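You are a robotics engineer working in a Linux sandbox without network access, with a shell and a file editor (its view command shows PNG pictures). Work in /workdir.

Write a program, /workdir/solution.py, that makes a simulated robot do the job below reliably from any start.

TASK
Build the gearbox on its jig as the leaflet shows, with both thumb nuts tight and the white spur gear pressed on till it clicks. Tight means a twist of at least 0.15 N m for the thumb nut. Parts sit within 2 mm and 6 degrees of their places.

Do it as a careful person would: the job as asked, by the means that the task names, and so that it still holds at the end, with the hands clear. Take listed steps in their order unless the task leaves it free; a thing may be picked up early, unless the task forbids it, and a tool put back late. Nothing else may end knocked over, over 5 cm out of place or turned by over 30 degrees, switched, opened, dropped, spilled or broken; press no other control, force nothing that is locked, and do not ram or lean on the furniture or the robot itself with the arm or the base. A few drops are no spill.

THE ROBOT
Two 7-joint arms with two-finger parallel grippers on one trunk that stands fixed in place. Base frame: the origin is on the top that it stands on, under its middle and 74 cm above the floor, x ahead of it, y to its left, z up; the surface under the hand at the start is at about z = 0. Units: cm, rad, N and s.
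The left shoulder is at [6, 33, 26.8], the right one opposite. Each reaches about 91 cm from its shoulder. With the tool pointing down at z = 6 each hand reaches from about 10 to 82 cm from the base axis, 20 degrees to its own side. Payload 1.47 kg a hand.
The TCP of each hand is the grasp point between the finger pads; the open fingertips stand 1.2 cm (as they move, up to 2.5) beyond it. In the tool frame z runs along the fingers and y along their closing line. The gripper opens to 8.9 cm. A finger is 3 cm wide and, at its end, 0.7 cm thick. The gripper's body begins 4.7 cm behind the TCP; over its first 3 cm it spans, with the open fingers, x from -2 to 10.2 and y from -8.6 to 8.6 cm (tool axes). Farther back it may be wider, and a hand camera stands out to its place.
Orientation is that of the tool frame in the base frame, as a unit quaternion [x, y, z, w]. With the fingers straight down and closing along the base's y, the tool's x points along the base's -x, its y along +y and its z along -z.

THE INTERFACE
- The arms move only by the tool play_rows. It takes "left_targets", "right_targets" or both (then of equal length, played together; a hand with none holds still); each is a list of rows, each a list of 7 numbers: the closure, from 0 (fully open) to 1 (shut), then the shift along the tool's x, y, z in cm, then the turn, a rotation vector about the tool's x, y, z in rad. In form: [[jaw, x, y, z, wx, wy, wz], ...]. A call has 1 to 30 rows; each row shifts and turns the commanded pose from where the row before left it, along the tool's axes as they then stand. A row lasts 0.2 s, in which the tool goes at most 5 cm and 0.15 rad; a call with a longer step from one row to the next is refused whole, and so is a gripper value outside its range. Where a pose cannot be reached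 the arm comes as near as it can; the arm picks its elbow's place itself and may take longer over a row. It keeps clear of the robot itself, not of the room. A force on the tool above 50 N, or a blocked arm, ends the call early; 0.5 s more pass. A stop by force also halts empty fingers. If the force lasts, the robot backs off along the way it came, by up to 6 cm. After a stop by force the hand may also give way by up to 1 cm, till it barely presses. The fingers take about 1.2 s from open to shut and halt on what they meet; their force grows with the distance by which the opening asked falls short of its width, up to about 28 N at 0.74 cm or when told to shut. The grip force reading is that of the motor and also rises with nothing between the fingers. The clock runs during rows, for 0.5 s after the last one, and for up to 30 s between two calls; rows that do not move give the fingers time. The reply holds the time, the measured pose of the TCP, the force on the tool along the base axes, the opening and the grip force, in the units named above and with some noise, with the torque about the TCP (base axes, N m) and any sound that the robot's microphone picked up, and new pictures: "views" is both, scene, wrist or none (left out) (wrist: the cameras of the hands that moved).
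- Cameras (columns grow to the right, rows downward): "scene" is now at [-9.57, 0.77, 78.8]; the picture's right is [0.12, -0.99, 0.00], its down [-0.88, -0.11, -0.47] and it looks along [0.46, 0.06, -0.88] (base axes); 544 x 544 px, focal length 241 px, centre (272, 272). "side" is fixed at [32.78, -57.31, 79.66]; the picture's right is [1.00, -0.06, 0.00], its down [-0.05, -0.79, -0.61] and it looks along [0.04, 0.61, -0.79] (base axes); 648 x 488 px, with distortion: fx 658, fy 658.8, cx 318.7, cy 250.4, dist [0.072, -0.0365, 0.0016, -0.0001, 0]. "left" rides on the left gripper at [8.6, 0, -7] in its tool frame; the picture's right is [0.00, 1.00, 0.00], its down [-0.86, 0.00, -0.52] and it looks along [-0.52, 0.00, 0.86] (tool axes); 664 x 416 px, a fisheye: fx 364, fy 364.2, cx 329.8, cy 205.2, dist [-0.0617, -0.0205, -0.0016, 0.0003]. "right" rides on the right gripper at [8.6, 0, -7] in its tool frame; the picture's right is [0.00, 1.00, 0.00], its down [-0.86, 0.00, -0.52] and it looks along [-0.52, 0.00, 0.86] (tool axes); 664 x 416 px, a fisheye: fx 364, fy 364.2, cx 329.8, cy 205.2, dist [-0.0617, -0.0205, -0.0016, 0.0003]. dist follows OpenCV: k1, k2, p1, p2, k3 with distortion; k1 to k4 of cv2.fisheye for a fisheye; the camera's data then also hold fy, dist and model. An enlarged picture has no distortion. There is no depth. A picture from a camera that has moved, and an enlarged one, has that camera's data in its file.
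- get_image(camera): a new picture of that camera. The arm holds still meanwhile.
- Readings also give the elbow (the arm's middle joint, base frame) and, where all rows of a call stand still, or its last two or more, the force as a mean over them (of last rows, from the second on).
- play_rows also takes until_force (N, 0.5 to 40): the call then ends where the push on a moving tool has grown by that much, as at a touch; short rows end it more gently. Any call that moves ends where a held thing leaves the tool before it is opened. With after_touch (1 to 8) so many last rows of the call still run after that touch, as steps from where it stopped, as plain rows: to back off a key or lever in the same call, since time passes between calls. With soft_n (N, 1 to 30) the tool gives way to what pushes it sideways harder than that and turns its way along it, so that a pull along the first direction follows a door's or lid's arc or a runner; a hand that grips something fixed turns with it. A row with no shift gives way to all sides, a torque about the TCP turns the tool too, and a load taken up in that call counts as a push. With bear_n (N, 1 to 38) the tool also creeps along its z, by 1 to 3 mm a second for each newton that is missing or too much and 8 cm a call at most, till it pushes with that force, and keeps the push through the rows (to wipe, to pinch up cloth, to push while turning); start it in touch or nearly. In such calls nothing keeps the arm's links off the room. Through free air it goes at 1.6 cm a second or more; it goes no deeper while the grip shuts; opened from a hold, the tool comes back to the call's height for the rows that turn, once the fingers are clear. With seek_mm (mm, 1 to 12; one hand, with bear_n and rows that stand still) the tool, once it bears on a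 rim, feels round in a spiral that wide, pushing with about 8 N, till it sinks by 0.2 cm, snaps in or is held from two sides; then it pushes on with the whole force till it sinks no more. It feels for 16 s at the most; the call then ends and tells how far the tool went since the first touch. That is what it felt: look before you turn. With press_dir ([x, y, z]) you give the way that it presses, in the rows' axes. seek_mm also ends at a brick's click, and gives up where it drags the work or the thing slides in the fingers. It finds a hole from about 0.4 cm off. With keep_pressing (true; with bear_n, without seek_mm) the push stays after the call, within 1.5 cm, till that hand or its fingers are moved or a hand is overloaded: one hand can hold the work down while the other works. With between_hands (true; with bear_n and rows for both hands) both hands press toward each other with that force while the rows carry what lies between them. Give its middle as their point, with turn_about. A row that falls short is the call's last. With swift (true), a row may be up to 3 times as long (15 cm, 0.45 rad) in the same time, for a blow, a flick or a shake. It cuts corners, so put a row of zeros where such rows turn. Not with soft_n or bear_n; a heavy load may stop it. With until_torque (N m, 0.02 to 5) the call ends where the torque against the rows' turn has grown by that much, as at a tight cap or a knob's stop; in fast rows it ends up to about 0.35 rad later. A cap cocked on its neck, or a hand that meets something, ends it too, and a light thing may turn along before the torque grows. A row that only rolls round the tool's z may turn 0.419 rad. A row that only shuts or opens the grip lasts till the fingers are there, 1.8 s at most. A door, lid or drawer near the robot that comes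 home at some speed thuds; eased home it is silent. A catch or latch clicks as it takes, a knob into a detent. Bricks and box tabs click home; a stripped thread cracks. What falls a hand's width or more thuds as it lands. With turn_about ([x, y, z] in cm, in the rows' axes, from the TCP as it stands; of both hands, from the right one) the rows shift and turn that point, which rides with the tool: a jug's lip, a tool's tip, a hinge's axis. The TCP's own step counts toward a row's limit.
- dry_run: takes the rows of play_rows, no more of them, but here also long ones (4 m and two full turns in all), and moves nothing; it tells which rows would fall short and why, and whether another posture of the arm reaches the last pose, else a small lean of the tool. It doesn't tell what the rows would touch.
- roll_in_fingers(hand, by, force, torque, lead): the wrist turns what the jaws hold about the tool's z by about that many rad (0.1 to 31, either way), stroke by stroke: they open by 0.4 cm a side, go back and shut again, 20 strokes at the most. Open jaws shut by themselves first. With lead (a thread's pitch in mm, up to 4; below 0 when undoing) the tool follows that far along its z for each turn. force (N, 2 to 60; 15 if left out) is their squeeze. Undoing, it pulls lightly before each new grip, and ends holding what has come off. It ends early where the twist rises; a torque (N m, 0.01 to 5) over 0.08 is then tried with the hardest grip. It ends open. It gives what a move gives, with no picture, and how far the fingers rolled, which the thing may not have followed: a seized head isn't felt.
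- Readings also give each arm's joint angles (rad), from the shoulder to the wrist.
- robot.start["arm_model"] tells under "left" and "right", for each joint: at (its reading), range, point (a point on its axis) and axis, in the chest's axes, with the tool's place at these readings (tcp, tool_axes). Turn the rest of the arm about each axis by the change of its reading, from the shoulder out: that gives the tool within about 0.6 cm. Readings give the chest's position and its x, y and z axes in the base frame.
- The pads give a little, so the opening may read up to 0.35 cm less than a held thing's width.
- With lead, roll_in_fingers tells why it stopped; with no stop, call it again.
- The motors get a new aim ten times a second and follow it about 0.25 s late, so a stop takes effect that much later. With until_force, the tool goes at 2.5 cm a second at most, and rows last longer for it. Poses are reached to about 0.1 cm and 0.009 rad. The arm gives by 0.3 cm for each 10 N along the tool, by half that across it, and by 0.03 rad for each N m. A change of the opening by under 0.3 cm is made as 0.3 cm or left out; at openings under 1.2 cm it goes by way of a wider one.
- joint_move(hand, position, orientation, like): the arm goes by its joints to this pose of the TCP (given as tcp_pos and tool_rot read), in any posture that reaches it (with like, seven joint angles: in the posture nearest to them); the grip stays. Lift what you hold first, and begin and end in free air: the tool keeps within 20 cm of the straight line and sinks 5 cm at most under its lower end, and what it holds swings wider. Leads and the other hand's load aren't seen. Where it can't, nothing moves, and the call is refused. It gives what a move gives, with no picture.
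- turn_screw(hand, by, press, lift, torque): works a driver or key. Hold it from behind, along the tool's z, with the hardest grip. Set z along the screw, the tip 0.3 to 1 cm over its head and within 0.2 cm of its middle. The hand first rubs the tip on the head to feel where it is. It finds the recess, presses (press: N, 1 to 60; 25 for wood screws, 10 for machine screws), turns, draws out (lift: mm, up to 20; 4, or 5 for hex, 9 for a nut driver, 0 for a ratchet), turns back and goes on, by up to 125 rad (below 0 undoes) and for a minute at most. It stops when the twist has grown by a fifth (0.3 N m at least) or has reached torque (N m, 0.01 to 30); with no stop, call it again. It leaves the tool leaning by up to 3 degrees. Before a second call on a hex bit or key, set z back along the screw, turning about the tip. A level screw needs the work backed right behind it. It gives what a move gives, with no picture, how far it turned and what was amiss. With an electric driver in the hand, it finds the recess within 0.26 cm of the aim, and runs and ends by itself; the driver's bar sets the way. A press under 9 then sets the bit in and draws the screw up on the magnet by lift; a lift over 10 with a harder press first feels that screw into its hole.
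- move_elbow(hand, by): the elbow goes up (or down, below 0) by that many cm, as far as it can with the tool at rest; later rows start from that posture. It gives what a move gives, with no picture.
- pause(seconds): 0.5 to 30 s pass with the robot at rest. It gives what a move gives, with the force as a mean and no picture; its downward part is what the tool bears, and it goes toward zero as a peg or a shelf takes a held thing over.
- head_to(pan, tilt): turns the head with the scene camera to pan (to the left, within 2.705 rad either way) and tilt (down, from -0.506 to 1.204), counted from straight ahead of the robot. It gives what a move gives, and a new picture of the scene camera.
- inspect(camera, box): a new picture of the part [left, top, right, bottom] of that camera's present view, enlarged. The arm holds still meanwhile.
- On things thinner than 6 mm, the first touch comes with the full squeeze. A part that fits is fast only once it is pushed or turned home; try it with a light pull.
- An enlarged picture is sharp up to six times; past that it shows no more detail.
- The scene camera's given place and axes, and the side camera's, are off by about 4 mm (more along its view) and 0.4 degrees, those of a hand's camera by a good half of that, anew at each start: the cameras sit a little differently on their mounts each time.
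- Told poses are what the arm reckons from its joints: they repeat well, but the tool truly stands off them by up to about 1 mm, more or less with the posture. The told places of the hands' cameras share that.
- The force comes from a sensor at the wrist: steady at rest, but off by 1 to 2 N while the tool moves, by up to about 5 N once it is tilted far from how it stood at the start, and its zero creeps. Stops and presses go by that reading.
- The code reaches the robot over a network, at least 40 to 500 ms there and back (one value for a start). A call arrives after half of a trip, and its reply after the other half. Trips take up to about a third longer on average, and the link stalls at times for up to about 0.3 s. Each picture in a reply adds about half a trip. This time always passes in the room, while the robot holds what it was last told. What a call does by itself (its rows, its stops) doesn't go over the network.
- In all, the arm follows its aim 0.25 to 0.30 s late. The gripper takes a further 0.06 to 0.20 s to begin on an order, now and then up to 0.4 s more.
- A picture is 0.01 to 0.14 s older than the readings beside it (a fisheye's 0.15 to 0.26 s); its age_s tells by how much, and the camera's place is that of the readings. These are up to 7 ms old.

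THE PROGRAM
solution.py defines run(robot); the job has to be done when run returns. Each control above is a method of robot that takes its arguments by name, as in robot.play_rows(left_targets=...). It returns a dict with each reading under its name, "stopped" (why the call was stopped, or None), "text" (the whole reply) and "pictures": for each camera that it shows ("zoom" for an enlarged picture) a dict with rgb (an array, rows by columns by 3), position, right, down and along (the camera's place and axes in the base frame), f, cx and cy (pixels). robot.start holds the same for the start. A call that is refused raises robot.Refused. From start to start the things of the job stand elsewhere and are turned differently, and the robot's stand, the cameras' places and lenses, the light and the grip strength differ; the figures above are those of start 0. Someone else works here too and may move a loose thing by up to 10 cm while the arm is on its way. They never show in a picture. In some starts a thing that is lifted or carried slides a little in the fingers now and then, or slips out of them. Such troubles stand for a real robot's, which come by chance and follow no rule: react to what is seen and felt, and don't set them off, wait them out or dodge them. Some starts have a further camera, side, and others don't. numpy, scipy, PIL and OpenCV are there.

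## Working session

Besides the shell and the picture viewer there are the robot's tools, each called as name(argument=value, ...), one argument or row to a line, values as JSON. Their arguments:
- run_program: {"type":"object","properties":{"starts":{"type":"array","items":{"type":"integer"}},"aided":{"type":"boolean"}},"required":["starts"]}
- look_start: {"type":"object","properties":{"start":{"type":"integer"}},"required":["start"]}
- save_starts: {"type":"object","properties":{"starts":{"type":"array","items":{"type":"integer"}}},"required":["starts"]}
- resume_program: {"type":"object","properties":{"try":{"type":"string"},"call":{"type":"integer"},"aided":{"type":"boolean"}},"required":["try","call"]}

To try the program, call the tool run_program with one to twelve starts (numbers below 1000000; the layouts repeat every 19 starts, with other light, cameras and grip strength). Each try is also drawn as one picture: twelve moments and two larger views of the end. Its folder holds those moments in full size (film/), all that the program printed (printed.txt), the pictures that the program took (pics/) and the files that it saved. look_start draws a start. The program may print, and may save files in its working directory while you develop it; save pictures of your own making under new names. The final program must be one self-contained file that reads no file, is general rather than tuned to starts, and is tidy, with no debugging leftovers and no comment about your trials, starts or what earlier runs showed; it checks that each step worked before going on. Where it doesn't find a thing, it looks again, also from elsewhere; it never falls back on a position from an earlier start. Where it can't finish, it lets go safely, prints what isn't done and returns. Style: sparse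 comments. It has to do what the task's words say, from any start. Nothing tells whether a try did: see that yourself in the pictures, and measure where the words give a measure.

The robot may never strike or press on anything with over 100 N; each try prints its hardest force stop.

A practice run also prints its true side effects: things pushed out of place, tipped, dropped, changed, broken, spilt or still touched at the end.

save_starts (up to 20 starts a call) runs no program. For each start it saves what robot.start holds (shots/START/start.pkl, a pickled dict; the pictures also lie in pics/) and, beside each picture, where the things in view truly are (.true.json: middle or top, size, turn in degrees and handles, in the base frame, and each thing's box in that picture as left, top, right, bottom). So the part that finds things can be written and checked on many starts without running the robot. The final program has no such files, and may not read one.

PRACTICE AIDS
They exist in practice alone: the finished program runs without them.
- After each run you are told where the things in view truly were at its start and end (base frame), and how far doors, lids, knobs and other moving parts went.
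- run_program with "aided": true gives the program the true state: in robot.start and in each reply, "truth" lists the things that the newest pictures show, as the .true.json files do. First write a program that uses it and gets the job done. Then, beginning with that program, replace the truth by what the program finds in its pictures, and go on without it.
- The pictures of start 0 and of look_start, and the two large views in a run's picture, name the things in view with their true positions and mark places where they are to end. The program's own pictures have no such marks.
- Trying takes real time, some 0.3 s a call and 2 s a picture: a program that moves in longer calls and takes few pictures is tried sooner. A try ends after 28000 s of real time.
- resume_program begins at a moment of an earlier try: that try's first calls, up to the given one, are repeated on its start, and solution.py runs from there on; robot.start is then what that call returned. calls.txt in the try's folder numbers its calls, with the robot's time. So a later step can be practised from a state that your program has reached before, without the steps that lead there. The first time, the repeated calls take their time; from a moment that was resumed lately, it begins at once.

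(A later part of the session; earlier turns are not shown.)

```bash
cd /workdir && wc -l src/* && cat src/i_job.py
```

```text
   62 src/a_head.py
  117 src/b_kin.py
   71 src/c_solid.py
  216 src/d_parts.py
  361 src/e_vision.py
  287 src/f_arm.py
  122 src/g_bench.py
  153 src/h_plan.py
  503 src/i_job.py
 1892 total


# ---------------------------------------------------------------- the job

STEPS = ([(BEARING, y, 2.4) for y in POCKETS]
         + [(OUTPUT, POCKETS[0], 2.5), (IDLER, POCKETS[1], 2.5), (INPUT, POCKETS[2], 2.5), (PLATE, 0.0, 5.4)]
         + [(BEARING, y, 5.8) for y in POCKETS] + [(NUT, y, 6.3) for y in POSTS] + [(SPUR, POCKETS[2], 6.6)])
NUT_TORQUE, NUT_LEAD = 0.2, 1.0


def describe(step):
    kind, y, z = step
    place = dict(zip(POCKETS + POSTS, ('output', 'idler', 'input', 'right', 'left')))[y]
    return '%s %s bearing' % ('lower' if z < 4 else 'upper', place) if kind is BEARING else (place + ' ') * (kind is NUT) + kind.name


def likely_depth(seen, taken, height, ray):
    """A shift along the line of sight: a held part tends to stay where it was taken, or else to slide down."""
    slid = seen.p + height * seen.axis - taken.p - height * taken.axis
    plain = norm(np.cross(slid, ray))
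    trust = (np.array([0.04, 0.04, 0.06]) + plain * np.array([0.5, 0.5, 2])) ** -2
    return -ray * (trust @ (slid * ray)) / (trust @ ray ** 2 + (0.3 if seen.kind is INPUT else 0.12) ** -2)


class Job:
    def __init__(self, robot):
        self.robot, self.bench = robot, Bench()
        self.arms = [Arm(robot, side, self.bench) for side in ('left', 'right')]
        self.arms[0].other, self.arms[1].other = self.arms[::-1]
        self.arm = self.last_view = None
        self.scene_error = np.zeros(3)
        self.failed = []

    # ---- getting to know the bench

    def stow(self):
        """Lifts both arms out of the way without their going any farther out than they are."""
        middles, radii = (np.concatenate(v) for v in zip(*(a.kin.body(q, a.hand()) for a in self.arms for q in (a.q, a.parked))))
        ends = (middles + radii[:, None]).max(0) + 1.4
        self.bench.room = [wall(ends * Y, -Y), wall(ends * X, -X), block([80, 0, 0], [55, 200, min(a.p[2] for a in self.arms) - 3.5])]
        for arm in sorted(self.arms, key=lambda a: -abs(a.p[1])):
            arm.park()
            arm.stowed = True

    def scene(self, box=None):
        reply = self.robot.get_image(camera='scene') if box is None else self.robot.inspect(camera='scene', box=box)
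        view = View(next(iter(reply['pictures'].values())))
        view.eye += self.scene_error
        middles, radii = (np.concatenate(v) for v in zip(*(a.balls() for a in self.arms)))
        view.blockers = middles, radii - 0.5
        return view

    def find_jig(self):
        for pan in (None, 0.0, 0.6, -0.6):
            if pan is not None:
                self.robot.head_to(pan=pan, tilt=1.1)
            wide = self.scene()
            found = scout(JIG, overhead([wide], [0, -70], [75, 70], 4), MAST)
            if found and found[0].score > 0.62:
                jig = found[0].shifted(found[0].p[2] / (found[0].middle - wide.eye)[2] * (wide.eye - found[0].middle))
                self.bench.set_out(jig)
                self.find_leaflets(wide)
                return
        raise Trouble('the jig was not found')

    def find_leaflets(self, wide):
        """The gearbox's leaflet stands behind the jig, and that of the next job to its right."""
        self.bench.leaflets = []
        for y in (0, -64):
            start = Thing(LEAFLET, self.bench.jig.p * [1, 1, 0] + [22, y, 0])
            leaflet = climb(start, [wide], [3, 7, 0, 0, 0, 0.08], [2.5, 2.5, 2, 1.5, 1.2, 1, 0.8, 0.6, 0.5, 0.5], tries=400)
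            self.bench.leaflets += [leaflet.shifted(-X)] if leaflet.score > 0.4 else [start.shifted([-5, s, 0]) for s in (-10, 10)]

    def use(self, arm):
        """Makes an arm the working one. The first time, it learns its camera's place by turning it over the jig."""
        arm.other.park()
        self.arm = arm
        if arm.jig is not None:
            return arm
        jig, bench = self.bench.jig, self.bench
        arm.grip(FULL_OPENING)
        options = [(0.3 * k, jig.p + (12 + 4 * k) * Z + 3 * k * unit((jig.p - arm.kin.shoulder) * [1, 1, 0]), facing(a), ())
                   for k in range(3) for a in np.arange(8) * PI / 4]
        q = arm.choose(options, arm.hand())[1]
        if q is None:
            raise Trouble('the %s arm cannot get over the jig' % arm.side)
        views = []
        for roll in np.array([-2.3, -0.77, 0.77, 2.3]) * (1 if arm.q[6] < 0 else -1):
            turned = np.r_[q[:6], roll]
            if arm.clearance(turned[None], arm.hand(), bench.solids())[0] > 0:
                arm.travel(turned)
                views.append(arm.look(jig.p + 2.9 * Z, 9.5))
        ways = [refine(jig.shifted(0, a * Z), views, NOTHING, [0.5, 0.5, 0, 0, 0, 0.03]) for a in (0, PI)]
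        jig = settle(max(ways, key=lambda t: t.score), views, [1, 1, 0, 0.003, 0.003, 0.1],
                     reaches=(0.4, 0.25, 0.15, 0.1, 0.07, 0.05, 0.04, 0.04), calibrate=arm)
        if jig.score < 0.25:
            raise Trouble('the %s camera does not make out the jig' % arm.side)
        arm.jig = jig
        if arm.other.jig is None:
            bench.jig = jig
        return arm

    def survey(self, any_way_up=True):
        """Looks the whole work area over with the head camera, in enlarged pieces."""
        bench = self.bench
        for arm in self.arms:
            arm.park()
        wide = self.scene()
        self.find_leaflets(wide)
        low, high = bench.spots.min(0), bench.spots.max(0)
        size, views = (high - low) / 3, [wide]
        for i, j in np.ndindex(3, 3):
            corners = low + size * (np.array([[0, 0, 0], [0, 1, 0], [1, 0, 0], [1, 1, 0]]) + [i, j, 0])
            uv = wide.project(corners)
            box = np.r_[np.clip(uv.min(0) - 3, 0, wide.size - 40), np.clip(uv.max(0) + 3, 40, wide.size)]
            views.append(self.scene([int(b) for b in box]))
        seen = refine(bench.jig, [overhead(views, bench.jig.p - 16, bench.jig.p + 16, 16)], NOTHING, [0.5, 0.5, 0, 0, 0, 0])
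        if not bench.built:
            self.scene_error += bench.jig.p - seen.p
            for view in views:
                view.eye += bench.jig.p - seen.p
        bench.unseen[:] = True
        bench.absorb(overhead(views, low, high, 16), any_way_up)

    def by_nearness(self, point):
        return sorted(self.arms, key=lambda a: abs(norm((a.kin.shoulder - point)[:2]) - 40) + 12 * (a is not self.arm))

    def view_of(self, point, half, reach=19.0, arms=None, unlike=()):
        """A picture of a place by a hand camera, or None if neither can be brought there."""
        for arm in arms or self.by_nearness(point):
            if arm.vantage(point, reach, unlike)[1] is not None:
                self.use(arm).travel(arm.vantage(point, reach, unlike)[1])
                return arm.look(point, half)
        return None

    def glance(self, point, any_way_up=True):
        view = self.view_of(point, 15, 29)
        if view is not None:
            self.bench.absorb(overhead([view], point - 17, point + 17, 16), any_way_up)

    def sweep(self, kinds, any_way_up=True):
        """Looks with the hand cameras where the head camera did not see, as long as one of the kinds is missing."""
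        bench = self.bench
        while bench.unseen.any() and set(kinds) & set(bench.missing()):
            spots = bench.spots[bench.unseen]
            likely = np.exp(-norm(spots - bench.jig.p) / 15)
            point = spots[((norm(spots[:, None] - spots) < 9) @ likely).argmax()]
            self.glance(point, any_way_up)
            bench.unseen &= norm(bench.spots - point) > 4.5

    def find(self, kind):
        """A lead to a loose part, looked for ever more thoroughly."""
        bench = self.bench

        def uncover():
            for spur in bench.leads[SPUR][:kind is not SPUR]:
                self.set_aside(spur)
                self.survey()

        def everywhere():
            bench.unseen[:] = True
            self.sweep([kind])

        for search in (None, self.survey, lambda: self.sweep([kind]), uncover, everywhere):
            if search:
                search()
            leads = [t for t in bench.leads[kind] if t.score > SURELY[kind]]
            if leads:
                return max(leads, key=lambda t: min(t.score, SURELY[kind] + 0.25) - 0.002 * norm(t.p - bench.jig.p))
            if search == self.survey and kind not in (NUT, BEARING):
                for lead in bench.leads[kind][:2]:
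                    thing = self.examine(lead)
                    if thing:
                        return thing
        for lead in bench.leads[kind][:6]:
            thing = self.examine(lead)
            if thing:
                return thing
        raise Trouble('no loose %s was found' % kind.name)

    def examine(self, lead, arms=None):
        """The part as a hand camera finds it near a lead, or None."""
        bench, kind = self.bench, lead.kind
        eyes = []
        for _ in range(2):
            view = self.view_of(lead.middle, kind.size + 2.3, 19 if kind.round else 23, arms, eyes)
            if view is None:
                break
            eyes.append(view.eye)
            cover = np.r_[MAST, solids_of([bench.jig] + bench.built)]
            thing = locate(lead, view, 2.2, (0, bench.support(lead.middle, 3)), cover)
            if thing.score > CLOSE[kind] and all(t.kind is not kind or norm(t.middle - thing.middle) > 1 for t in bench.built):
                bench.forget(lead)
                self.last_view = view
                return bench.remember(thing)
            if thing.score < CLOSE[kind] - 0.15:
                break
        bench.forget(lead)
        if lead.score < SURELY[kind] + 0.1:
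            bench.mistaken.append(lead)
        return None

    # ---- taking parts

    def seat(self, arm, step):
        kind, y, z = step
        jig = arm.jig or self.bench.jig
        return Thing(kind, jig.p + jig.R @ [0, y, z], jig.R)

    def best_grasp(self, thing, step, seen_from=None):
        """The arm to take a part with, its posture above it and the grasp."""
        best = np.inf, None, None, None
        for arm in self.by_nearness(thing.middle):
            extra = 0.4 * (arm is not self.arm) + 0.2 * (arm.jig is None)
            if extra + 0.8 < best[0]:
                seat = step and self.seat(arm, step)
                cost, q, grasp = plan_grasp(arm, thing, seat, self.failed, seen_from)
                if q is not None and grasp.direct:
                    cost += 0.5 * min(plan_seating(arm, thing.relative(grasp.p, grasp.R), 0, seat, q, thing)[0], 8)
                if cost + extra < best[0]:
                    best = cost + extra, arm, q, grasp
        return best[1:]

    def take(self, lead, step):
        """Picks up the part at a lead and lifts it into free air."""
        bench, kind = self.bench, lead.kind
        thing = self.examine(lead, [a for a in self.best_grasp(lead, step)[:1] if a])
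        if thing is None:
            self.glance(lead.middle)
            raise Trouble('the %s is not where it was' % kind.name)
        for other in bench.over(thing, -0.1) if step else ():
            self.set_aside(other)
            return self.take(thing, step)
        views = [self.last_view]
        for _ in range(3):
            arm, q, grasp = self.best_grasp(thing, step, views[0].eye if len(views) == 1 else None)
            if arm is None:
                for other in sorted(bench.parts(thing), key=lambda t: norm(t.middle - thing.middle))[:step is not None]:
                    if distance(thing.middle, other.solids()) < kind.size + 3:
                        self.set_aside(other)
                        return self.take(thing, step)
                thing.score = SURELY[kind] + 0.01
                raise Trouble('the %s cannot be grasped where it lies' % kind.name)
            self.use(arm).grip(grasp.opening)
            arm.travel(q)
            views.append(arm.look(thing.middle, kind.size + 1.5))
            cover = np.r_[MAST, solids_of([bench.jig] + bench.built)]
            seen = sharpen(thing, [views[0], views[-1]], cover).levelled()
            if seen.score < CLOSE[kind] - 0.08:
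                raise Trouble('the %s is no longer there' % kind.name)
            swing = rot(np.cross(thing.axis, seen.axis)) if kind.round else seen.R @ thing.R.T
            grasp = grasp.moved(seen.middle + swing @ (grasp.p - thing.middle), swing @ grasp.R)
            bench.forget(thing)
            thing = bench.remember(seen)
            if norm(rotvec(swing)) < 0.25 and grasp.room(kind, bench.clutter(thing.middle, kind.size + 14, thing)) > -0.05:
                return self.close_on(arm, thing, grasp)
        raise Trouble('no steady view of the %s' % kind.name)

    def close_on(self, arm, thing, grasp):
        kind, high, high_R = thing.kind, arm.aim.copy(), arm.aim_R.copy()
        radius, height, _ = HOLDS[kind][grasp.hold]
        rows = arm.rows_to([(grasp.near, 0.5), (grasp.p - 2.4 * grasp.R[:, 2], 0.5), (grasp.p, 0.15)], grasp.R)
        arm.play(rows, until_force=4.5)
        if norm(arm.p - grasp.p) < (0.15 if arm.reply['stopped'] else 0.35):
            arm.grip(0)
            if abs(arm.opening - 2 * radius + 0.1) < 0.3:
                arm.held = arm.taken = centred(thing.relative(arm.p, arm.R), height)
                arm.hold = grasp.hold
                self.bench.forget(thing)
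                out = thing.axis if tilt_of(thing.axis) < 0.8 and kind is INPUT else Z
                if not arm.play(arm.rows_to([(arm.aim + out, 0.2), (grasp.exit + out - Z, 0.5)], arm.aim_R), until_force=12)['stopped']:
                    arm.rise()
                    return arm
                arm.line(grasp.p, step=0.3, until_force=5)
                arm.held = None
            arm.grip(grasp.opening)
        self.failed.append(grasp)
        arm.line(grasp.near, step=1)
        arm.line(high, high_R)
        self.glance(thing.middle)
        raise Trouble('the grasp of the %s failed' % kind.name)

    def check_hold(self, arm, half=None):
        """Sees how the part sits in the fingers. Returns the picture."""
        thing = arm.held.carried(arm.p, arm.R)
        view = arm.look(thing.middle, half or thing.kind.size + 1)
        for wide in (1, 3):
            spread = np.array([0.15 * wide, 0.02, 0.15 * wide, 0.02, 0.08 * wide, 0.02])
            seen = refine(thing, [view], NOTHING, spread, arm.R)
            seen = rated(settle(seen, [view], spread * 1.5, NOTHING, arm.R), view, NOTHING)
            if seen.score > 0.55:
                break
        if seen.score > 0.35:
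            ray = frame(seen.middle - view.eye, arm.R[:, 0])
            seen = seen.shifted(likely_depth(seen, arm.taken.carried(arm.p, arm.R), HOLDS[seen.kind][arm.hold][1], ray[:, 2]))
            arm.held = settle(seen, [view], [0.1, 0.03, 0, 0.03, 0.1, 0.03], NOTHING, ray, (0.06, 0.05, 0.04)).relative(arm.p, arm.R)
        return view

    def put_down(self, arm):
        """Sets the held part on a bare place, as nearly upright as the grasp allows."""
        self.check_hold(arm)
        held, hand = arm.held, arm.hand()
        _, p, R = settings(held, arm.hold) or (0, (held.kind.depth(arm.R @ held.R) * Z - arm.R @ held.middle), arm.R)
        turns = rot(np.arange(12)[:, None] * PI / 6 * Z)
        options = []
        for n, spot in enumerate(self.bench.free_spots(arm.p)):
            clutter = self.bench.clutter(spot, 25)
            for low, axes in zip(spot + turns @ p, turns @ R):
                if spare(hand, low + 0.5 * Z, axes, clutter) > 0.3:
                    options.append((0.1 * n, above(arm, hand, low, axes), axes, [(low, axes)]))
        _, q, option = arm.choose(options, hand)
        if q is None:
            raise Trouble('no place to put the %s down' % held.kind.name)
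        arm.travel(q)
        low, R = option[3][0]
        arm.play(arm.rows_to([(low + 1.2 * Z, 0.5), (low - 0.4 * Z, 0.1)], R), until_force=3)
        self.bench.remember(held.carried(arm.p, arm.R))
        arm.release()
        arm.line(arm.aim - 2.5 * R[:, 2], step=0.7)
        arm.rise()

    def set_aside(self, lead):
        self.put_down(self.take(lead, None))

    # ---- putting parts in

    def assembly(self, arm, view):
        """Fits the gearbox as built so far to a picture, to make up for how the arm stands."""
        parts = [Thing(JIG, np.zeros(3))] + [Thing(kind, [0, y, z]) for kind, y, z in STEPS[:len(self.bench.built)]]
        edges = [np.c_[t.kind.edges[:, :3] + t.p, t.kind.edges[:, 3:]] for t in parts if t.kind in (JIG, PLATE, BEARING)]
        whole = Thing(Kind('gearbox', [t.solids() for t in parts], edges, [JIG.paint], []), arm.jig.p, arm.jig.R)
        cover = solids_of([arm.held.carried(arm.p, arm.R)] if arm.held else [])
        seen = settle(whole, [view], [0.06, 0.06, 0.02, 0, 0, 0.003], cover, reaches=(0.12, 0.08, 0.05))
        return Thing(JIG, seen.p, seen.R) if seen.score > 0.3 else arm.jig

    def line_up(self, arm, step):
        """The tool pose that puts the held part on its seat, from a picture of both."""
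        kind, y, z = step
        view = self.check_hold(arm, kind.size + (2.5 if kind.round else 0.5))
        jig = self.assembly(arm, view)
        now = arm.R @ arm.held.R
        if kind.round:
            R = frame(jig.axis, now[:, 0]) @ arm.held.R.T
        else:
            R = frame(jig.axis, jig.R[:, 0] * np.sign(now[:, 0] @ jig.R[:, 0])) @ arm.held.R.T
        return jig.p + jig.R @ [0, y, z] - R @ arm.held.p, R

    def insert(self, arm, step):
        """Brings the held part down on its seat. False if it cannot go in the way it is held."""
        kind, y, z = step
        clear = max(ENTRY[kind], (7.7 if y > 0 else 6.7) - z if kind is BEARING and z > 4 else 0)
        self.check_hold(arm)
        _, q, option = plan_seating(arm, arm.held, arm.hold, self.seat(arm, step), slack=0.14)
        if q is None:
            return False
        arm.travel(q)
        high, (p, R) = option[1], option[3][0]
        if high[2] > p[2] + clear + 1.5:
            arm.line(p + (clear + 1.2) * Z, R, step=0.5, until_force=5)
        for offset in 0.12 * np.array([[0, 0], [0, 0], [1, 0], [-1, 0], [2, 0], [-2, 0], [0, 1], [0, -1]]):
            p, R = self.line_up(arm, step)
            p = p + frame(Z, R[:, 0])[:, :2] @ offset
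            if (spare(hand_balls(arm.opening), p + (LET_GO[kind] + 0.17) * Z, R, self.bench.solids()) < 0
                    or kind is SPUR and tilt_of(-R[:, 2]) > 0.2):
                break
            if kind in (IDLER, INPUT):
                p = self.mesh(arm, p, R)
            else:
                arm.line(p + (clear + 0.6) * Z, R, step=0.4, until_force=5)
                arm.line(p - 0.15 * Z, R, step=0.1, until_force=3.5)
            enough = p[2] + LET_GO[kind] + (0.16 if kind is BEARING else 0.22)
            if arm.p[2] > enough:
                arm.jiggle(arm.held, 0.12 if kind.round else 0.01)
            if arm.p[2] < enough:
                return True
            arm.line(p + (clear + 1.2) * Z, R, step=0.4)
        arm.line(high, step=1)
        return False

    def mesh(self, arm, p, R):
        """Sets a gear on its bearing just beside its neighbour, and slides it into mesh. Returns the seating as felt."""
        foot, turned = p + R @ arm.held.p, rot(-0.25 * Z) @ R
        ray = foot - arm.camera(p, R)[0]
        beside = foot + 0.4 * arm.jig.R[:, 1] + 0.6 * Z - turned @ arm.held.p
        arm.line(beside + 0.9 * Z, turned, step=0.4, until_force=5)
        if arm.line(beside - 0.5 * Z, turned, step=0.08, until_force=3)['stopped'] and abs(arm.p[2] - beside[2]) < 0.45:
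            p = p + 0.8 * (arm.p[2] - beside[2]) * ray / ray[2]
        arm.push(2.5, arm.rows_to([(np.r_[p[:2], arm.aim[2]], 0.04)], R) + arm.still(10))
        return p

    def hover(self, arm, step, height, opening, turn=0.0):
        """Brings the empty hand over a seat, fingers down. Returns where its tips will be at some height above that."""
        seat, hand = self.seat(arm, step).p, hand_balls(opening)
        up = (fingertip(min(opening, 2)) + height) * Z
        arm.grip(opening)
        arm.rise()
        poses = [[(seat + up, facing(a + t)) for t in (0, turn, 0, -turn)] for a in np.arange(12) * PI / 6]
        clutter = self.bench.clutter(seat, 16, margin=0.4)
        options = [(0, above(arm, hand, *then[0]), then[0][1], then) for then in poses
                   if spare(hand, seat + up + 0.2 * Z, then[0][1], clutter) > 0]
        q = arm.choose(options, hand)[1]
        if q is None:
            raise Trouble('no room for the hand')
        arm.travel(q)
        jig = self.assembly(arm, arm.look(seat, 6))
        return jig.p + jig.R @ [0, *step[1:]] + up

    def press_bearing(self, arm, step):
        """Pushes a released bearing home with the fingertips, one each side of its bore."""
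        top = self.seat(arm, step).p + (BEARING.height + fingertip(1.2)) * Z
        arm.line(arm.aim + 1.5 * Z, step=0.7)
        arm.line(top + 1.0 * Z, frame(-Z, arm.R[:, 0]), step=0.5, until_force=5)
        arm.grip(1.25)
        arm.line(top - 0.3 * Z, step=0.1, until_force=5)
        if arm.p[2] > top[2] + 0.12:
            arm.bear(14)
        return arm.p[2] < top[2] + 0.14

    def press_spur(self, arm):
        for force in (20, 28, 36):
            if any(word in arm.bear(force)['text'].partition('heard')[2] for word in ('snap', 'click')):
                return True
        return False

    def tighten(self, arm, step):
        """Runs a released nut down its stud and tightens it."""
        low = self.hover(arm, step, 0.85, 3.0, 0.8)
        if arm.line(low, step=0.25, until_force=4.5)['stopped']:
            return False
        for _ in range(6):
            reply = arm.roll(25, NUT_TORQUE, NUT_LEAD)
            if reply['stopped']:
                return 'torque asked' in reply['stopped'] and arm.p[2] < low[2] - 0.35
        return False

    def height_on_seat(self, arm, step, heights=(0.0,)):
        """How far above its seat the camera finds a part, if it sits straight there."""
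        kind, y, z = step
        view = arm.look(self.seat(arm, step).middle, kind.size + (2.5 if kind.round else 0.5))
        jig = self.assembly(arm, view)
        seat, cover = Thing(kind, jig.p + jig.R @ [0, y, z], jig.R), solids_of([jig] + self.bench.built)
        found = [refine(seat.shifted(up * Z), [view], cover, [0.05, 0.05, 0.1] + [0.04 if kind.round else 0.01] * 3) for up in heights]
        found = [rated(settle(t, [view], [0.04, 0.04, 0.3, 0.1, 0.1, 0.1], cover), view, cover) for t in found]
        seen = max(found, key=lambda t: t.score).relative(seat.p, seat.R)
        return seen.p[2] if seen.score > SEATED[kind] and norm(seen.p[:2]) < 0.25 and tilt_of(seen.axis) < 0.1 else np.inf

    def mount(self, step):
        kind = step[0]
        arm = self.take(self.find(kind), step)
        if not self.insert(arm, step):
            self.put_down(arm)
            raise Trouble('the %s had to be set down' % kind.name)
        done = kind is not SPUR or self.press_spur(arm)
        arm.release()
        if kind is BEARING:
            done = self.press_bearing(arm, step)
        if kind is NUT:
            done = self.tighten(arm, step)
        arm.line(arm.aim + 1.5 * Z, step=0.5)
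        arm.line(above(arm, arm.hand(), arm.aim, arm.aim_R, 12.5 - arm.aim[2] + 3 * (step[2] > 4)))
        if not (self.in_place(arm, step) and done):
            raise Trouble('the %s is not in its place' % kind.name)
        self.bench.built.append(self.seat(arm, step))

    def recover(self):
        """Empties the hands and brings them into free air."""
        for arm in self.arms[:0] + [self.arm] * (self.arm is not None):
            if arm.held is not None and arm.opening > 0.3:
                arm.line(above(arm, arm.hand(), arm.aim, arm.aim_R), step=1)
                self.put_down(arm)
            arm.held = None
            arm.line(above(arm, arm.hand(), arm.aim, arm.aim_R), step=1)

    def build(self):
        self.stow()
        self.find_jig()
        self.use(self.by_nearness(self.bench.jig.p)[0])
        self.survey(any_way_up=False)
        self.sweep([PLATE, BEARING], any_way_up=False)
        for step in STEPS:
            for attempt in range(7):
                try:
                    self.mount(step)
                    break
                except (Trouble, self.robot.Refused) as trouble:
                    print('%s: %s' % (describe(step), trouble))
                    self.recover()
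            else:
                raise Trouble('gave up on the ' + describe(step))


def run(robot):
    job = Job(robot)
    try:
        job.build()
    except (Trouble, robot.Refused) as trouble:
        print('Stopped: %s. Not done: %s.' % (trouble, ', '.join(describe(s) for s in STEPS[len(job.bench.built):])))
    try:
        job.recover()
        for arm in job.arms:
            arm.park()
    except (Trouble, robot.Refused) as trouble:
        print('The arms stay where they are: %s.' % trouble)
```

```bash
cd /workdir && cat src/f_arm.py src/g_bench.py
```

```text
# ---------------------------------------------------------------- moving an arm

FULL_OPENING = 8.88
CAMERA_PLACE = np.array([8.58, 0, -7.0])
CAMERA_AXES = frame(np.array([-0.517, 0, 0.856]), Y)
TRAVEL_HEIGHT = 6.8
JOINT_WEIGHT = np.array([1, 1.2, 0.7, 0.8, 0.5, 0.5, 0.25])


class Lost(Trouble):
    """The held part has left the fingers."""

    def __init__(self, thing):
        super().__init__('the %s slipped out' % thing.kind.name)
        self.place = thing.middle * [1, 1, 0]


def centred(held, height):
    """A part in the tool frame, once the fingers have closed on it at some height on its axis."""
    R = frame(held.axis * [1, 0, 1], held.R[:, 0] if held.kind.round else held.R[:, 0] * Y)
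    return Thing(held.kind, (held.p + height * held.axis) * [1, 0, 1] - height * R[:, 2], R)


class Arm:
    def __init__(self, robot, side, world):
        self.robot, self.side, self.world = robot, side, world
        self.kin = Kinematics(robot.start['arm_model'][side], np.array(robot.start['chest position']))
        self.lens = robot.start['pictures'][side]
        self.mount = np.zeros(6)
        self.jig = self.held = self.taken = self.hold = None
        self.stowed = False
        self.refused = []
        self.random = np.random.default_rng(1)
        self.read(robot.start)
        self.jaw = float(np.clip(1 - self.opening / FULL_OPENING, 0, 1))
        self.resync()
        self.parked = np.array([0, -0.9, 0, 1.45, 0, 2.0, 0])
        owner = np.r_[self.kin.owner, [7] * len(hand_balls(0))]
        self.pairs = np.nonzero((owner[:, None] + 4 <= owner) & (owner[:, None] < 4) | (owner[:, None] == 4) & (owner == 7))

    def read(self, reply):
        self.reply = reply
        self.p = np.array(reply[self.side + '_tcp_pos'])
        self.R = Rotation.from_quat(reply[self.side + '_tool_rot']).as_matrix()
        self.q = np.array(reply[self.side + '_joint angles'])
        self.force = np.array(reply[self.side + '_contact_force'])
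        self.opening = reply[self.side + '_grip_width']

    def resync(self):
        self.aim, self.aim_R = self.p.copy(), self.R.copy()

    def hand(self, opening=None):
        balls = hand_balls(self.opening if opening is None else opening)
        return balls if self.held is None else np.r_[balls, self.held.balls()]

    def balls(self):
        return self.kin.body(self.q, self.hand())

    def kept_clear(self):
        """The balls that the other arm must avoid. Only one arm works at a time; the other one is parked first."""
        return self.kin.body(self.parked if self.stowed else self.q, hand_balls(FULL_OPENING))

    def clearance(self, Q, hand, solids, hand_too=True):
        """How much room each posture has to spare. In free air the hand needs more than at work."""
        C, r = self.kin.body(Q, hand)
        links, base = len(self.kin.owner), int((self.kin.owner < 2).sum())
        end = len(r) if hand_too else links
        margin = np.where(np.arange(len(r)) < links, 1.3, np.maximum(1.0, 0.3 * r))
        room = (distance(C[:, base:end], solids) - (r + margin)[base:end]).min(1)
        if hand_too:
            room = np.minimum(room, (C[:, links:, 2] - r[links:]).min(1) - TRAVEL_HEIGHT)
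        i, j = self.pairs
        room = np.minimum(room, (norm(C[:, i] - C[:, j]) - r[i] - r[j]).min(1) - 0.3)
        other, ro = self.other.kept_clear()
        other, ro = other[ro > 1.4], ro[ro > 1.4]
        apart = np.sqrt(np.maximum(dot(C, C)[:, base:, None] + dot(other, other) - 2 * C[:, base:] @ other.T, 0))
        return np.minimum(room, (apart - ro - r[base:, None]).min((1, 2)) - (1.8 if hand_too else 1.0))

    def posture(self, p, R, hand, solids, then=(), start=None):
        """The cost and the best posture at a pose in free air, from which the poses in `then` can be reached too."""
        start = self.q if start is None else start
        near, arrives = self.kin.follow(start[None], p, R)
        Q = np.r_[near[arrives], self.kin.postures(p, R)]
        cost = (0.5 * norm((Q - start) * JOINT_WEIGHT) + 0.2 * Q[:, 2] ** 2 + 0.12 * Q[:, 4] ** 2
                + 3 * np.maximum(0.35 - self.kin.room(Q), 0) + 3 * np.maximum(0.3 - np.abs(Q[:, 5]), 0))
        for q in self.refused:
            cost += 6 * np.exp(-norm(Q - q) ** 2 / 0.3)
        order = np.argsort(cost)
        for some in (order[:12:2], order[12::3]):
            if not len(some):
                continue
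            room, low = self.clearance(Q[some], hand, solids), Q[some]
            for pose in then:
                low, arrives = self.kin.follow(low, *pose)
                room = np.minimum(room, np.where(arrives, self.clearance(low, hand, solids, False), -9))
            total = np.where(room > 0, cost[some] + 0.25 * np.maximum(2 - room, 0), np.inf)
            if np.isfinite(total.min()):
                return total.min(), Q[some][total.argmin()]
        return np.inf, None

    def route(self, goal, direct=True):
        """Postures between which the joints can go straight, ending at the goal."""
        hand, solids = self.hand(), self.world.solids()
        least = min(0, *self.clearance(np.array([self.q, goal]), hand, solids)) - 0.1

        def free(a, b):
            n = int(norm((a - b) * JOINT_WEIGHT) / 0.035) + 3
            return all(self.clearance(Q, hand, solids).min() >= least for Q in (np.linspace(a, b, 6), np.linspace(a, b, n)))

        if direct and free(self.q, goal):
            return [goal]
        ends = []
        for q in (self.q, goal):
            p, R = self.kin.pose(q)
            raised = [self.kin.follow(q[None], p + up * Z, R) for up in (3, 8, 16, 26)]
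            ends.append([[q]] + [[q, r[0]] for r, arrives in raised if arrives[0] and free(q, r[0])])
        for n in range(400):
            for tree in ends:
                branch = tree[self.random.integers(len(tree))]
                toward = self.parked if n % 3 == 0 else (self.q + goal) / 2
                q = branch[-1] + self.random.random() * (toward - branch[-1]) + self.random.normal(0, 0.1 + n / 500, 7)
                if n and self.kin.room(q) > 0.1 and free(branch[-1], q):
                    tree.append(branch + [q])
            pairs = [(a, b) for a in ends[0] for b in ends[1] if n == 0 or a is ends[0][-1] or b is ends[1][-1]]
            paths = [a + b[::-1] for a, b in pairs if len(a + b) > 2]
            paths.sort(key=lambda path: norm(np.diff(path, axis=0) * JOINT_WEIGHT).sum())
            for path in paths[:25 if n == 0 else 2]:
                if all(free(a, b) for a, b in zip(path, path[1:])):
                    return path[1:]
        raise Trouble('no free way for the %s arm' % self.side)

    def hop(self, goal):
        """Goes straight by the joints. False if the arm took another posture than the one asked for."""
        p, R = self.kin.pose(goal)
        way = self.kin.pose(np.linspace(self.q, goal, 9))[0]
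        if (norm(way - np.linspace(way[0], way[-1], 9)).max() > 10 or way[:, 2].min() < min(way[0, 2], p[2]) - 3
                or self.q[1] - goal[1] > 0.35):
            return self.hop((self.q + goal) / 2) and self.hop(goal)
        reply = self.robot.joint_move(hand=self.side, position=p.tolist(), like=goal.tolist(),
                                      orientation=Rotation.from_matrix(R).as_quat().tolist())
        self.aim, self.aim_R = p, R
        self.after(reply)
        if reply['stopped']:
            raise Trouble('the %s arm was stopped: %s' % (self.side, reply['stopped']))
        return np.abs(self.q - goal).max() < 0.5

    def travel(self, goal):
        for attempt in range(3):
            try:
                if all(self.hop(q) for q in self.route(goal, attempt == 0)):
                    return
            except self.robot.Refused:
                pass
        self.refused.append(goal)
        raise Trouble('the %s arm refuses a posture' % self.side)

    def park(self):
        if norm(self.q - self.parked) > 0.2:
            self.travel(self.parked)

    def after(self, reply):
        self.read(reply)
        if reply['stopped'] or 'out of reach' in reply['text']:
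            self.aim = self.p.copy()
            if 'lies on the row' not in reply['text']:
                self.resync()
        if self.held is not None and self.jaw == 1:
            if reply['stopped']:
                self.read(self.robot.pause(seconds=0.6))
            if self.opening < 2 * HOLDS[self.held.kind][self.hold][0] - 0.55:
                raise Lost(self.held.carried(self.p, self.R))

    def rows_to(self, stages, R):
        """Rows that go straight from place to place, each stage at its own pace, and turn to R in the first."""
        rows, at, axes = [], self.aim, self.aim_R
        for p, step in stages:
            turn = rotvec(axes.T @ R)
            n = int(max(norm(p - at) / step, norm(turn) / 0.1)) + 1
            rows += [[self.jaw, *((p - at) @ axes @ rot(turn * k / n) / n).tolist(), *(turn / n).tolist()] for k in range(n)]
            at, axes = p, R
        return rows

    def play(self, rows, **options):
        for first in range(0, len(rows), 30):
            reply = self.robot.play_rows(**{self.side + '_targets': rows[first:first + 30]}, **options)
            for row in rows[first:first + 30]:
                self.aim, self.aim_R = self.aim + self.aim_R @ row[1:4], self.aim_R @ rot(row[4:])
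            self.after(reply)
            if reply['stopped']:
                break
        return reply

    def line(self, p, R=None, step=3.0, **options):
        return self.play(self.rows_to([(p, step)], self.aim_R if R is None else R), **options)

    def rise(self, least=0.0):
        self.line(above(self, self.hand(), self.aim, self.aim_R, least), step=1.5)

    def grip(self, opening):
        jaw = float(np.clip(1 - opening / FULL_OPENING, 0, 1))
        if jaw != self.jaw:
            self.jaw = jaw
            self.play(self.still(1))

    def release(self):
        self.held = None
        self.grip(self.opening + 1.0)

    def bear(self, force):
        """Pushes down for a while, giving way sideways, and eases off again."""
        reply = self.push(force, self.still(12), soft_n=2)
        self.push(1.5, self.still(6))
        return reply

    def still(self, n):
        return [[self.jaw, 0, 0, 0, 0, 0, 0]] * n

    def push(self, force, rows, **options):
        reply = self.play(rows, bear_n=force, press_dir=(-Z @ self.aim_R).tolist(), **options)
        self.resync()
        return reply

    def jiggle(self, held, angle):
        """Twists a held part to and fro about its axis under a light push."""
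        rows = [[self.jaw, 0, 0, 0, *(s * angle / 3 * held.axis).tolist()] for s in [0] * 3 + [1] * 3 + [-1] * 6 + [1] * 3 + [0] * 3]
        self.push(4, rows, soft_n=2, turn_about=held.middle.tolist())

    def roll(self, angle, torque, lead):
        reply = self.robot.roll_in_fingers(hand=self.side, by=angle, force=15, torque=torque, lead=lead)
        self.read(reply)
        self.resync()
        self.jaw = 1 - self.opening / FULL_OPENING
        return reply

    def camera(self, p, R):
        return p + R @ (CAMERA_PLACE + self.mount[:3]), R @ rot(self.mount[3:]) @ CAMERA_AXES

    def look(self, point, half):
        """An enlarged picture round a point, from where the hand is."""
        eye, axes = self.camera(self.p, self.R)
        v = (point - eye) @ axes + 1e-6
        ring = unit(v) + np.tan(np.arcsin(min(half / norm(v), 0.8))) * heading(np.arange(8) * PI / 4) @ frame(v, X).T
        angle = np.arctan2(norm(ring[:, :2]), ring[:, 2])
        angle *= 1 + sum(k * angle ** (2 * i + 2) for i, k in enumerate(self.lens['dist']))
        uv = self.lens['f'] * angle[:, None] * unit(ring[:, :2]) + [self.lens['cx'], self.lens['cy']]
        size = np.array(self.lens['rgb'].shape[1::-1])
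        box = np.r_[np.clip(uv.min(0), 0, size - 60), np.clip(uv.max(0), 60, size)]
        picture = self.robot.inspect(camera=self.side, box=[int(b) for b in box])['pictures']['zoom']
        view = View(picture, self)
        (own, radii), (other, other_radii) = self.balls(), self.other.balls()
        keep = (norm(own - view.eye) > 6) & ((radii > 4.5) | (radii < 1.6)) & (np.arange(len(radii)) < len(self.kin.owner) + len(hand_balls(0)))
        view.blockers = np.r_[own[keep], other], np.r_[radii[keep], other_radii]
        return view

    def choose(self, options, hand, start=None, enough=5):
        """The cheapest of the options (cost, p, R, later poses), as (cost, posture, option)."""
        solids, best = self.world.solids(), (np.inf, None, None)
        now = self.R if start is None else self.kin.pose(start)[1]
        margin = hand[:, 3] + np.maximum(1.0, 0.3 * hand[:, 3])
        for option in sorted(options, key=lambda o: o[0] + 0.1 * norm(o[2][:, 0] - now[:, 0])):
            extra, p, R, then = option[:4]
            if enough <= 0 or extra > best[0]:
                break
            if (distance(hand[:, :3] @ R.T + p, solids) < margin).any():
                continue
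            cost, q = self.posture(p, R, hand, solids, then, start)
            enough -= q is not None
            if cost + extra < best[0]:
                best = (cost + extra, q, option)
        return best

    def vantage(self, point, reach=19.0, unlike=()):
        """A posture from which the camera sees a point, from another side than the places in `unlike`."""
        solids, options = self.world.solids(), []
        blockers = [np.concatenate(v) for v in zip(self.other.kept_clear(), (b[:8] for b in self.balls()))]
        for a in np.arange(24) * PI / 12:
            for lean, slant, far, cost in [(0, 0.55, 1, 0), (0, 0.35, 1.1, 0.15), (0, 0.8, 1.1, 0.3), (0.35, 0.8, 1.15, 0.6),
                                           (-0.4, 0.3, 1.3, 0.6), (0, 0.5, 1.45, 0.7), (0.6, 0.85, 1.5, 1.0), (-0.9, 0.25, 1.6, 1.2)]:
                eye = point + far * reach * (np.cos(slant) * Z + np.sin(slant) * heading(a))
                R = facing(a) @ rot(-lean * Y)
                cost += sum(3 * max(0, 0.55 - norm(unit(eye - point) - unit(e - point))) for e in unlike)
                sight = point + unit(eye - point) * 4 + np.array([[0, 0, 0], [1.5, 0, 0], [-1.5, 0, 0], [0, 1.5, 0], [0, -1.5, 0]])
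                cost += 4 * (hidden(sight, eye, solids) | behind_balls(sight, eye, *blockers)).mean()
                options.append((cost, eye - R @ CAMERA_PLACE, R, ()))
        return self.choose(options, self.hand())


# ---------------------------------------------------------------- what is on the bench

KIT = {BLOCK: 1, BOARD: 1, PLATE: 1, IDLER: 1, OUTPUT: 1, SPUR: 1, BEARING: 6, NUT: 2, INPUT: 1}
# Scores from which a thing counts as possibly and as surely seen from afar, and as seen from close by.
MAYBE = {BLOCK: 1.0, BOARD: 1.0, PLATE: 0.7, IDLER: 0.3, OUTPUT: 0.25, SPUR: 0.6, BEARING: 0.6, NUT: 0.8, INPUT: 0.5}
SURELY = {BLOCK: 0, BOARD: 0, PLATE: 1.0, IDLER: 0.55, OUTPUT: 0.5, SPUR: 0.78, BEARING: 0.95, NUT: 1.05, INPUT: 0.66}
CLOSE = {PLATE: 0.6, IDLER: 0.5, OUTPUT: 0.5, SPUR: 0.56, BEARING: 0.58, NUT: 0.66, INPUT: 0.47}
EXAMINED = 2.0


def solids_of(things):
    return np.vstack([NOTHING] + [t.solids() for t in things])


class Bench:
    def __init__(self):
        self.room, self.leaflets, self.jig, self.built = [], [], None, []
        self.leads = {kind: [] for kind in KIT}
        self.mistaken = []
        self.spots = self.unseen = None

    def fixed(self):
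        return np.vstack([MAST, KEEP_OUT, BENCH, *self.room, solids_of(self.leaflets), solids_of([self.jig] if self.jig else [])])

    def solids(self):
        return np.r_[HEAD, self.fixed(), solids_of(self.built)]

    def wanted(self, kind):
        return KIT[kind] - sum(t.kind is kind for t in self.built)

    def loose(self):
        return [t for kind, leads in self.leads.items() for t in leads[:self.wanted(kind)]]

    def parts(self, but=None):
        """The loose parts of the gearbox that were surely seen."""
        return [t for t in self.loose() if t is not but and t.kind in CLOSE and t.score > SURELY[t.kind]]

    def missing(self):
        return [kind for kind, leads in self.leads.items()
                if SURELY[kind] and sum(t.score > SURELY[kind] for t in leads) < self.wanted(kind)]

    def clutter(self, near, reach, but=None, margin=0.0):
        """The solids within reach of a point."""
        solids = np.r_[self.solids(), grown(solids_of(t for t in self.loose() if t is not but), margin)]
        return solids[[distance(near, s[None]) < reach for s in solids]]

    def support(self, near, reach):
        """The highest place at which a thing may lie near a point."""
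        tops = [t.solids()[:2, [2, 5]].sum(1).max() for t in [self.jig] + self.built
                if distance(near * [1, 1, 0] + Z, t.solids()) < reach + 5 * (t is not self.jig)]
        return max(tops + [1.5])

    def forget(self, lead):
        self.leads[lead.kind] = [t for t in self.leads[lead.kind] if t is not lead]

    def remember(self, thing):
        """Notes a thing seen from close by, in place of what was guessed of it."""
        known = thing.levelled().shifted(0)
        known.score = EXAMINED
        self.leads[thing.kind] = [known] + [t for t in self.leads[thing.kind] if norm(t.middle - thing.middle) > 1.9]
        return known

    def set_out(self, jig):
        """Marks out the work area: the jig is screwed to the bench, in a corner of the room."""
        self.jig = jig
        self.room = [wall(jig.p + 57.5 * Y, -Y), wall(jig.p + 44 * X, -X)]
        spots = jig.p * [1, 1, 0] + [[x, y, 0.6] for x in np.arange(-32.0, 37, 2) for y in np.arange(-42.0, 43, 2)]
        self.spots = spots[distance(spots, np.r_[MAST, BASES]) > 0.8]
        self.unseen = np.ones(len(self.spots), bool)

    def rest(self, thing, eye):
        """Slides a thing along the line of sight to where it lies on what is there."""
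        below = [self.jig] + self.built + [t for t in self.loose() if not t.kind.round and t.kind is not thing.kind]
        solids, ray = np.r_[BENCH, solids_of(below)], (eye - thing.middle) / (eye - thing.middle)[2]
        low = thing.shifted((thing.kind.depth(thing.R) - thing.middle[2]) * ray)
        balls = low.balls()
        for up in np.arange(0, 7 if thing.kind.round else 1.5, 0.1) if thing.kind not in (BLOCK, BOARD) else ():
            if (distance(balls[:, :3] + up * ray, solids) - balls[:, 3]).min() > -0.25:
                return low.shifted((up + 0.2 * (up > 0)) * ray)
        return low

    def absorb(self, view, any_way_up):
        """Renews the leads in all that an overhead picture shows."""
        cover = np.r_[MAST, solids_of(self.leaflets)]

        def shown(points):
            u, v = np.clip(view.project(points).astype(int), 0, view.size - 1).T
            return view.sees(points, cover) & view.covered[v, u]

        for kind, old in self.leads.items():
            if not self.wanted(kind):
                self.leads[kind] = []
                continue
            known = [t for t in self.built + self.mistaken if t.kind is kind]
            known += [Thing(PLATE, self.jig.p + 2 * Z + y * Y) for y in (-2, 0, 2) if kind is PLATE]
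            new = []
            for upset in (False, True):
                new += [self.rest(t.levelled(), view.eye) for t in scout(kind, view, cover, self.loose(), upset)
                        if t.score > MAYBE[kind] and not any(view.lines_up(t, k, 1.3 if kind.round else 2.5) for k in known)]
                kept = [t for t in old if not shown(t.middle + 0.5 * kind.size * heading(np.arange(6.0))).all()
                        or t.score == EXAMINED and any(view.lines_up(t, n, 0.5) for n in new)]
                self.leads[kind] = []
                for thing in sorted(kept + new, key=lambda t: -t.score):
                    if not any(view.lines_up(thing, t, 1.5) for t in self.leads[kind]):
                        self.leads[kind].append(thing)
                if not any_way_up or kind not in self.missing():
                    break
        self.unseen &= ~shown(self.spots) & ~hidden(self.spots, np.array([0, self.jig.p[1], 80]), solids_of(self.leaflets))

    def over(self, thing, within):
        """Loose parts that the thing would meet if it were lifted."""
        balls = np.vstack([thing.balls() + [0, 0, up, 0] for up in np.arange(0.5, 6, 0.5)])
        return [t for t in self.parts(thing) if (distance(balls[:, :3], t.solids()) - balls[:, 3]).min() < within]

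    def free_spots(self, near):
        """Bare places on the bench, the handiest first."""
        spots = self.spots[~self.unseen & (np.abs(self.spots - self.jig.p) < [20, 26, 9]).all(1)]
        room = distance(spots, np.r_[MAST, BASES, solids_of([self.jig] + self.leaflets + self.loose())])
        cost = 0.04 * norm(spots - near) - np.minimum(room, 7) + 0.4 * np.maximum(14 - distance(spots, np.r_[MAST, BASES]), 0)
        return spots[np.argsort(cost)[:12]] * [1, 1, 0]
```

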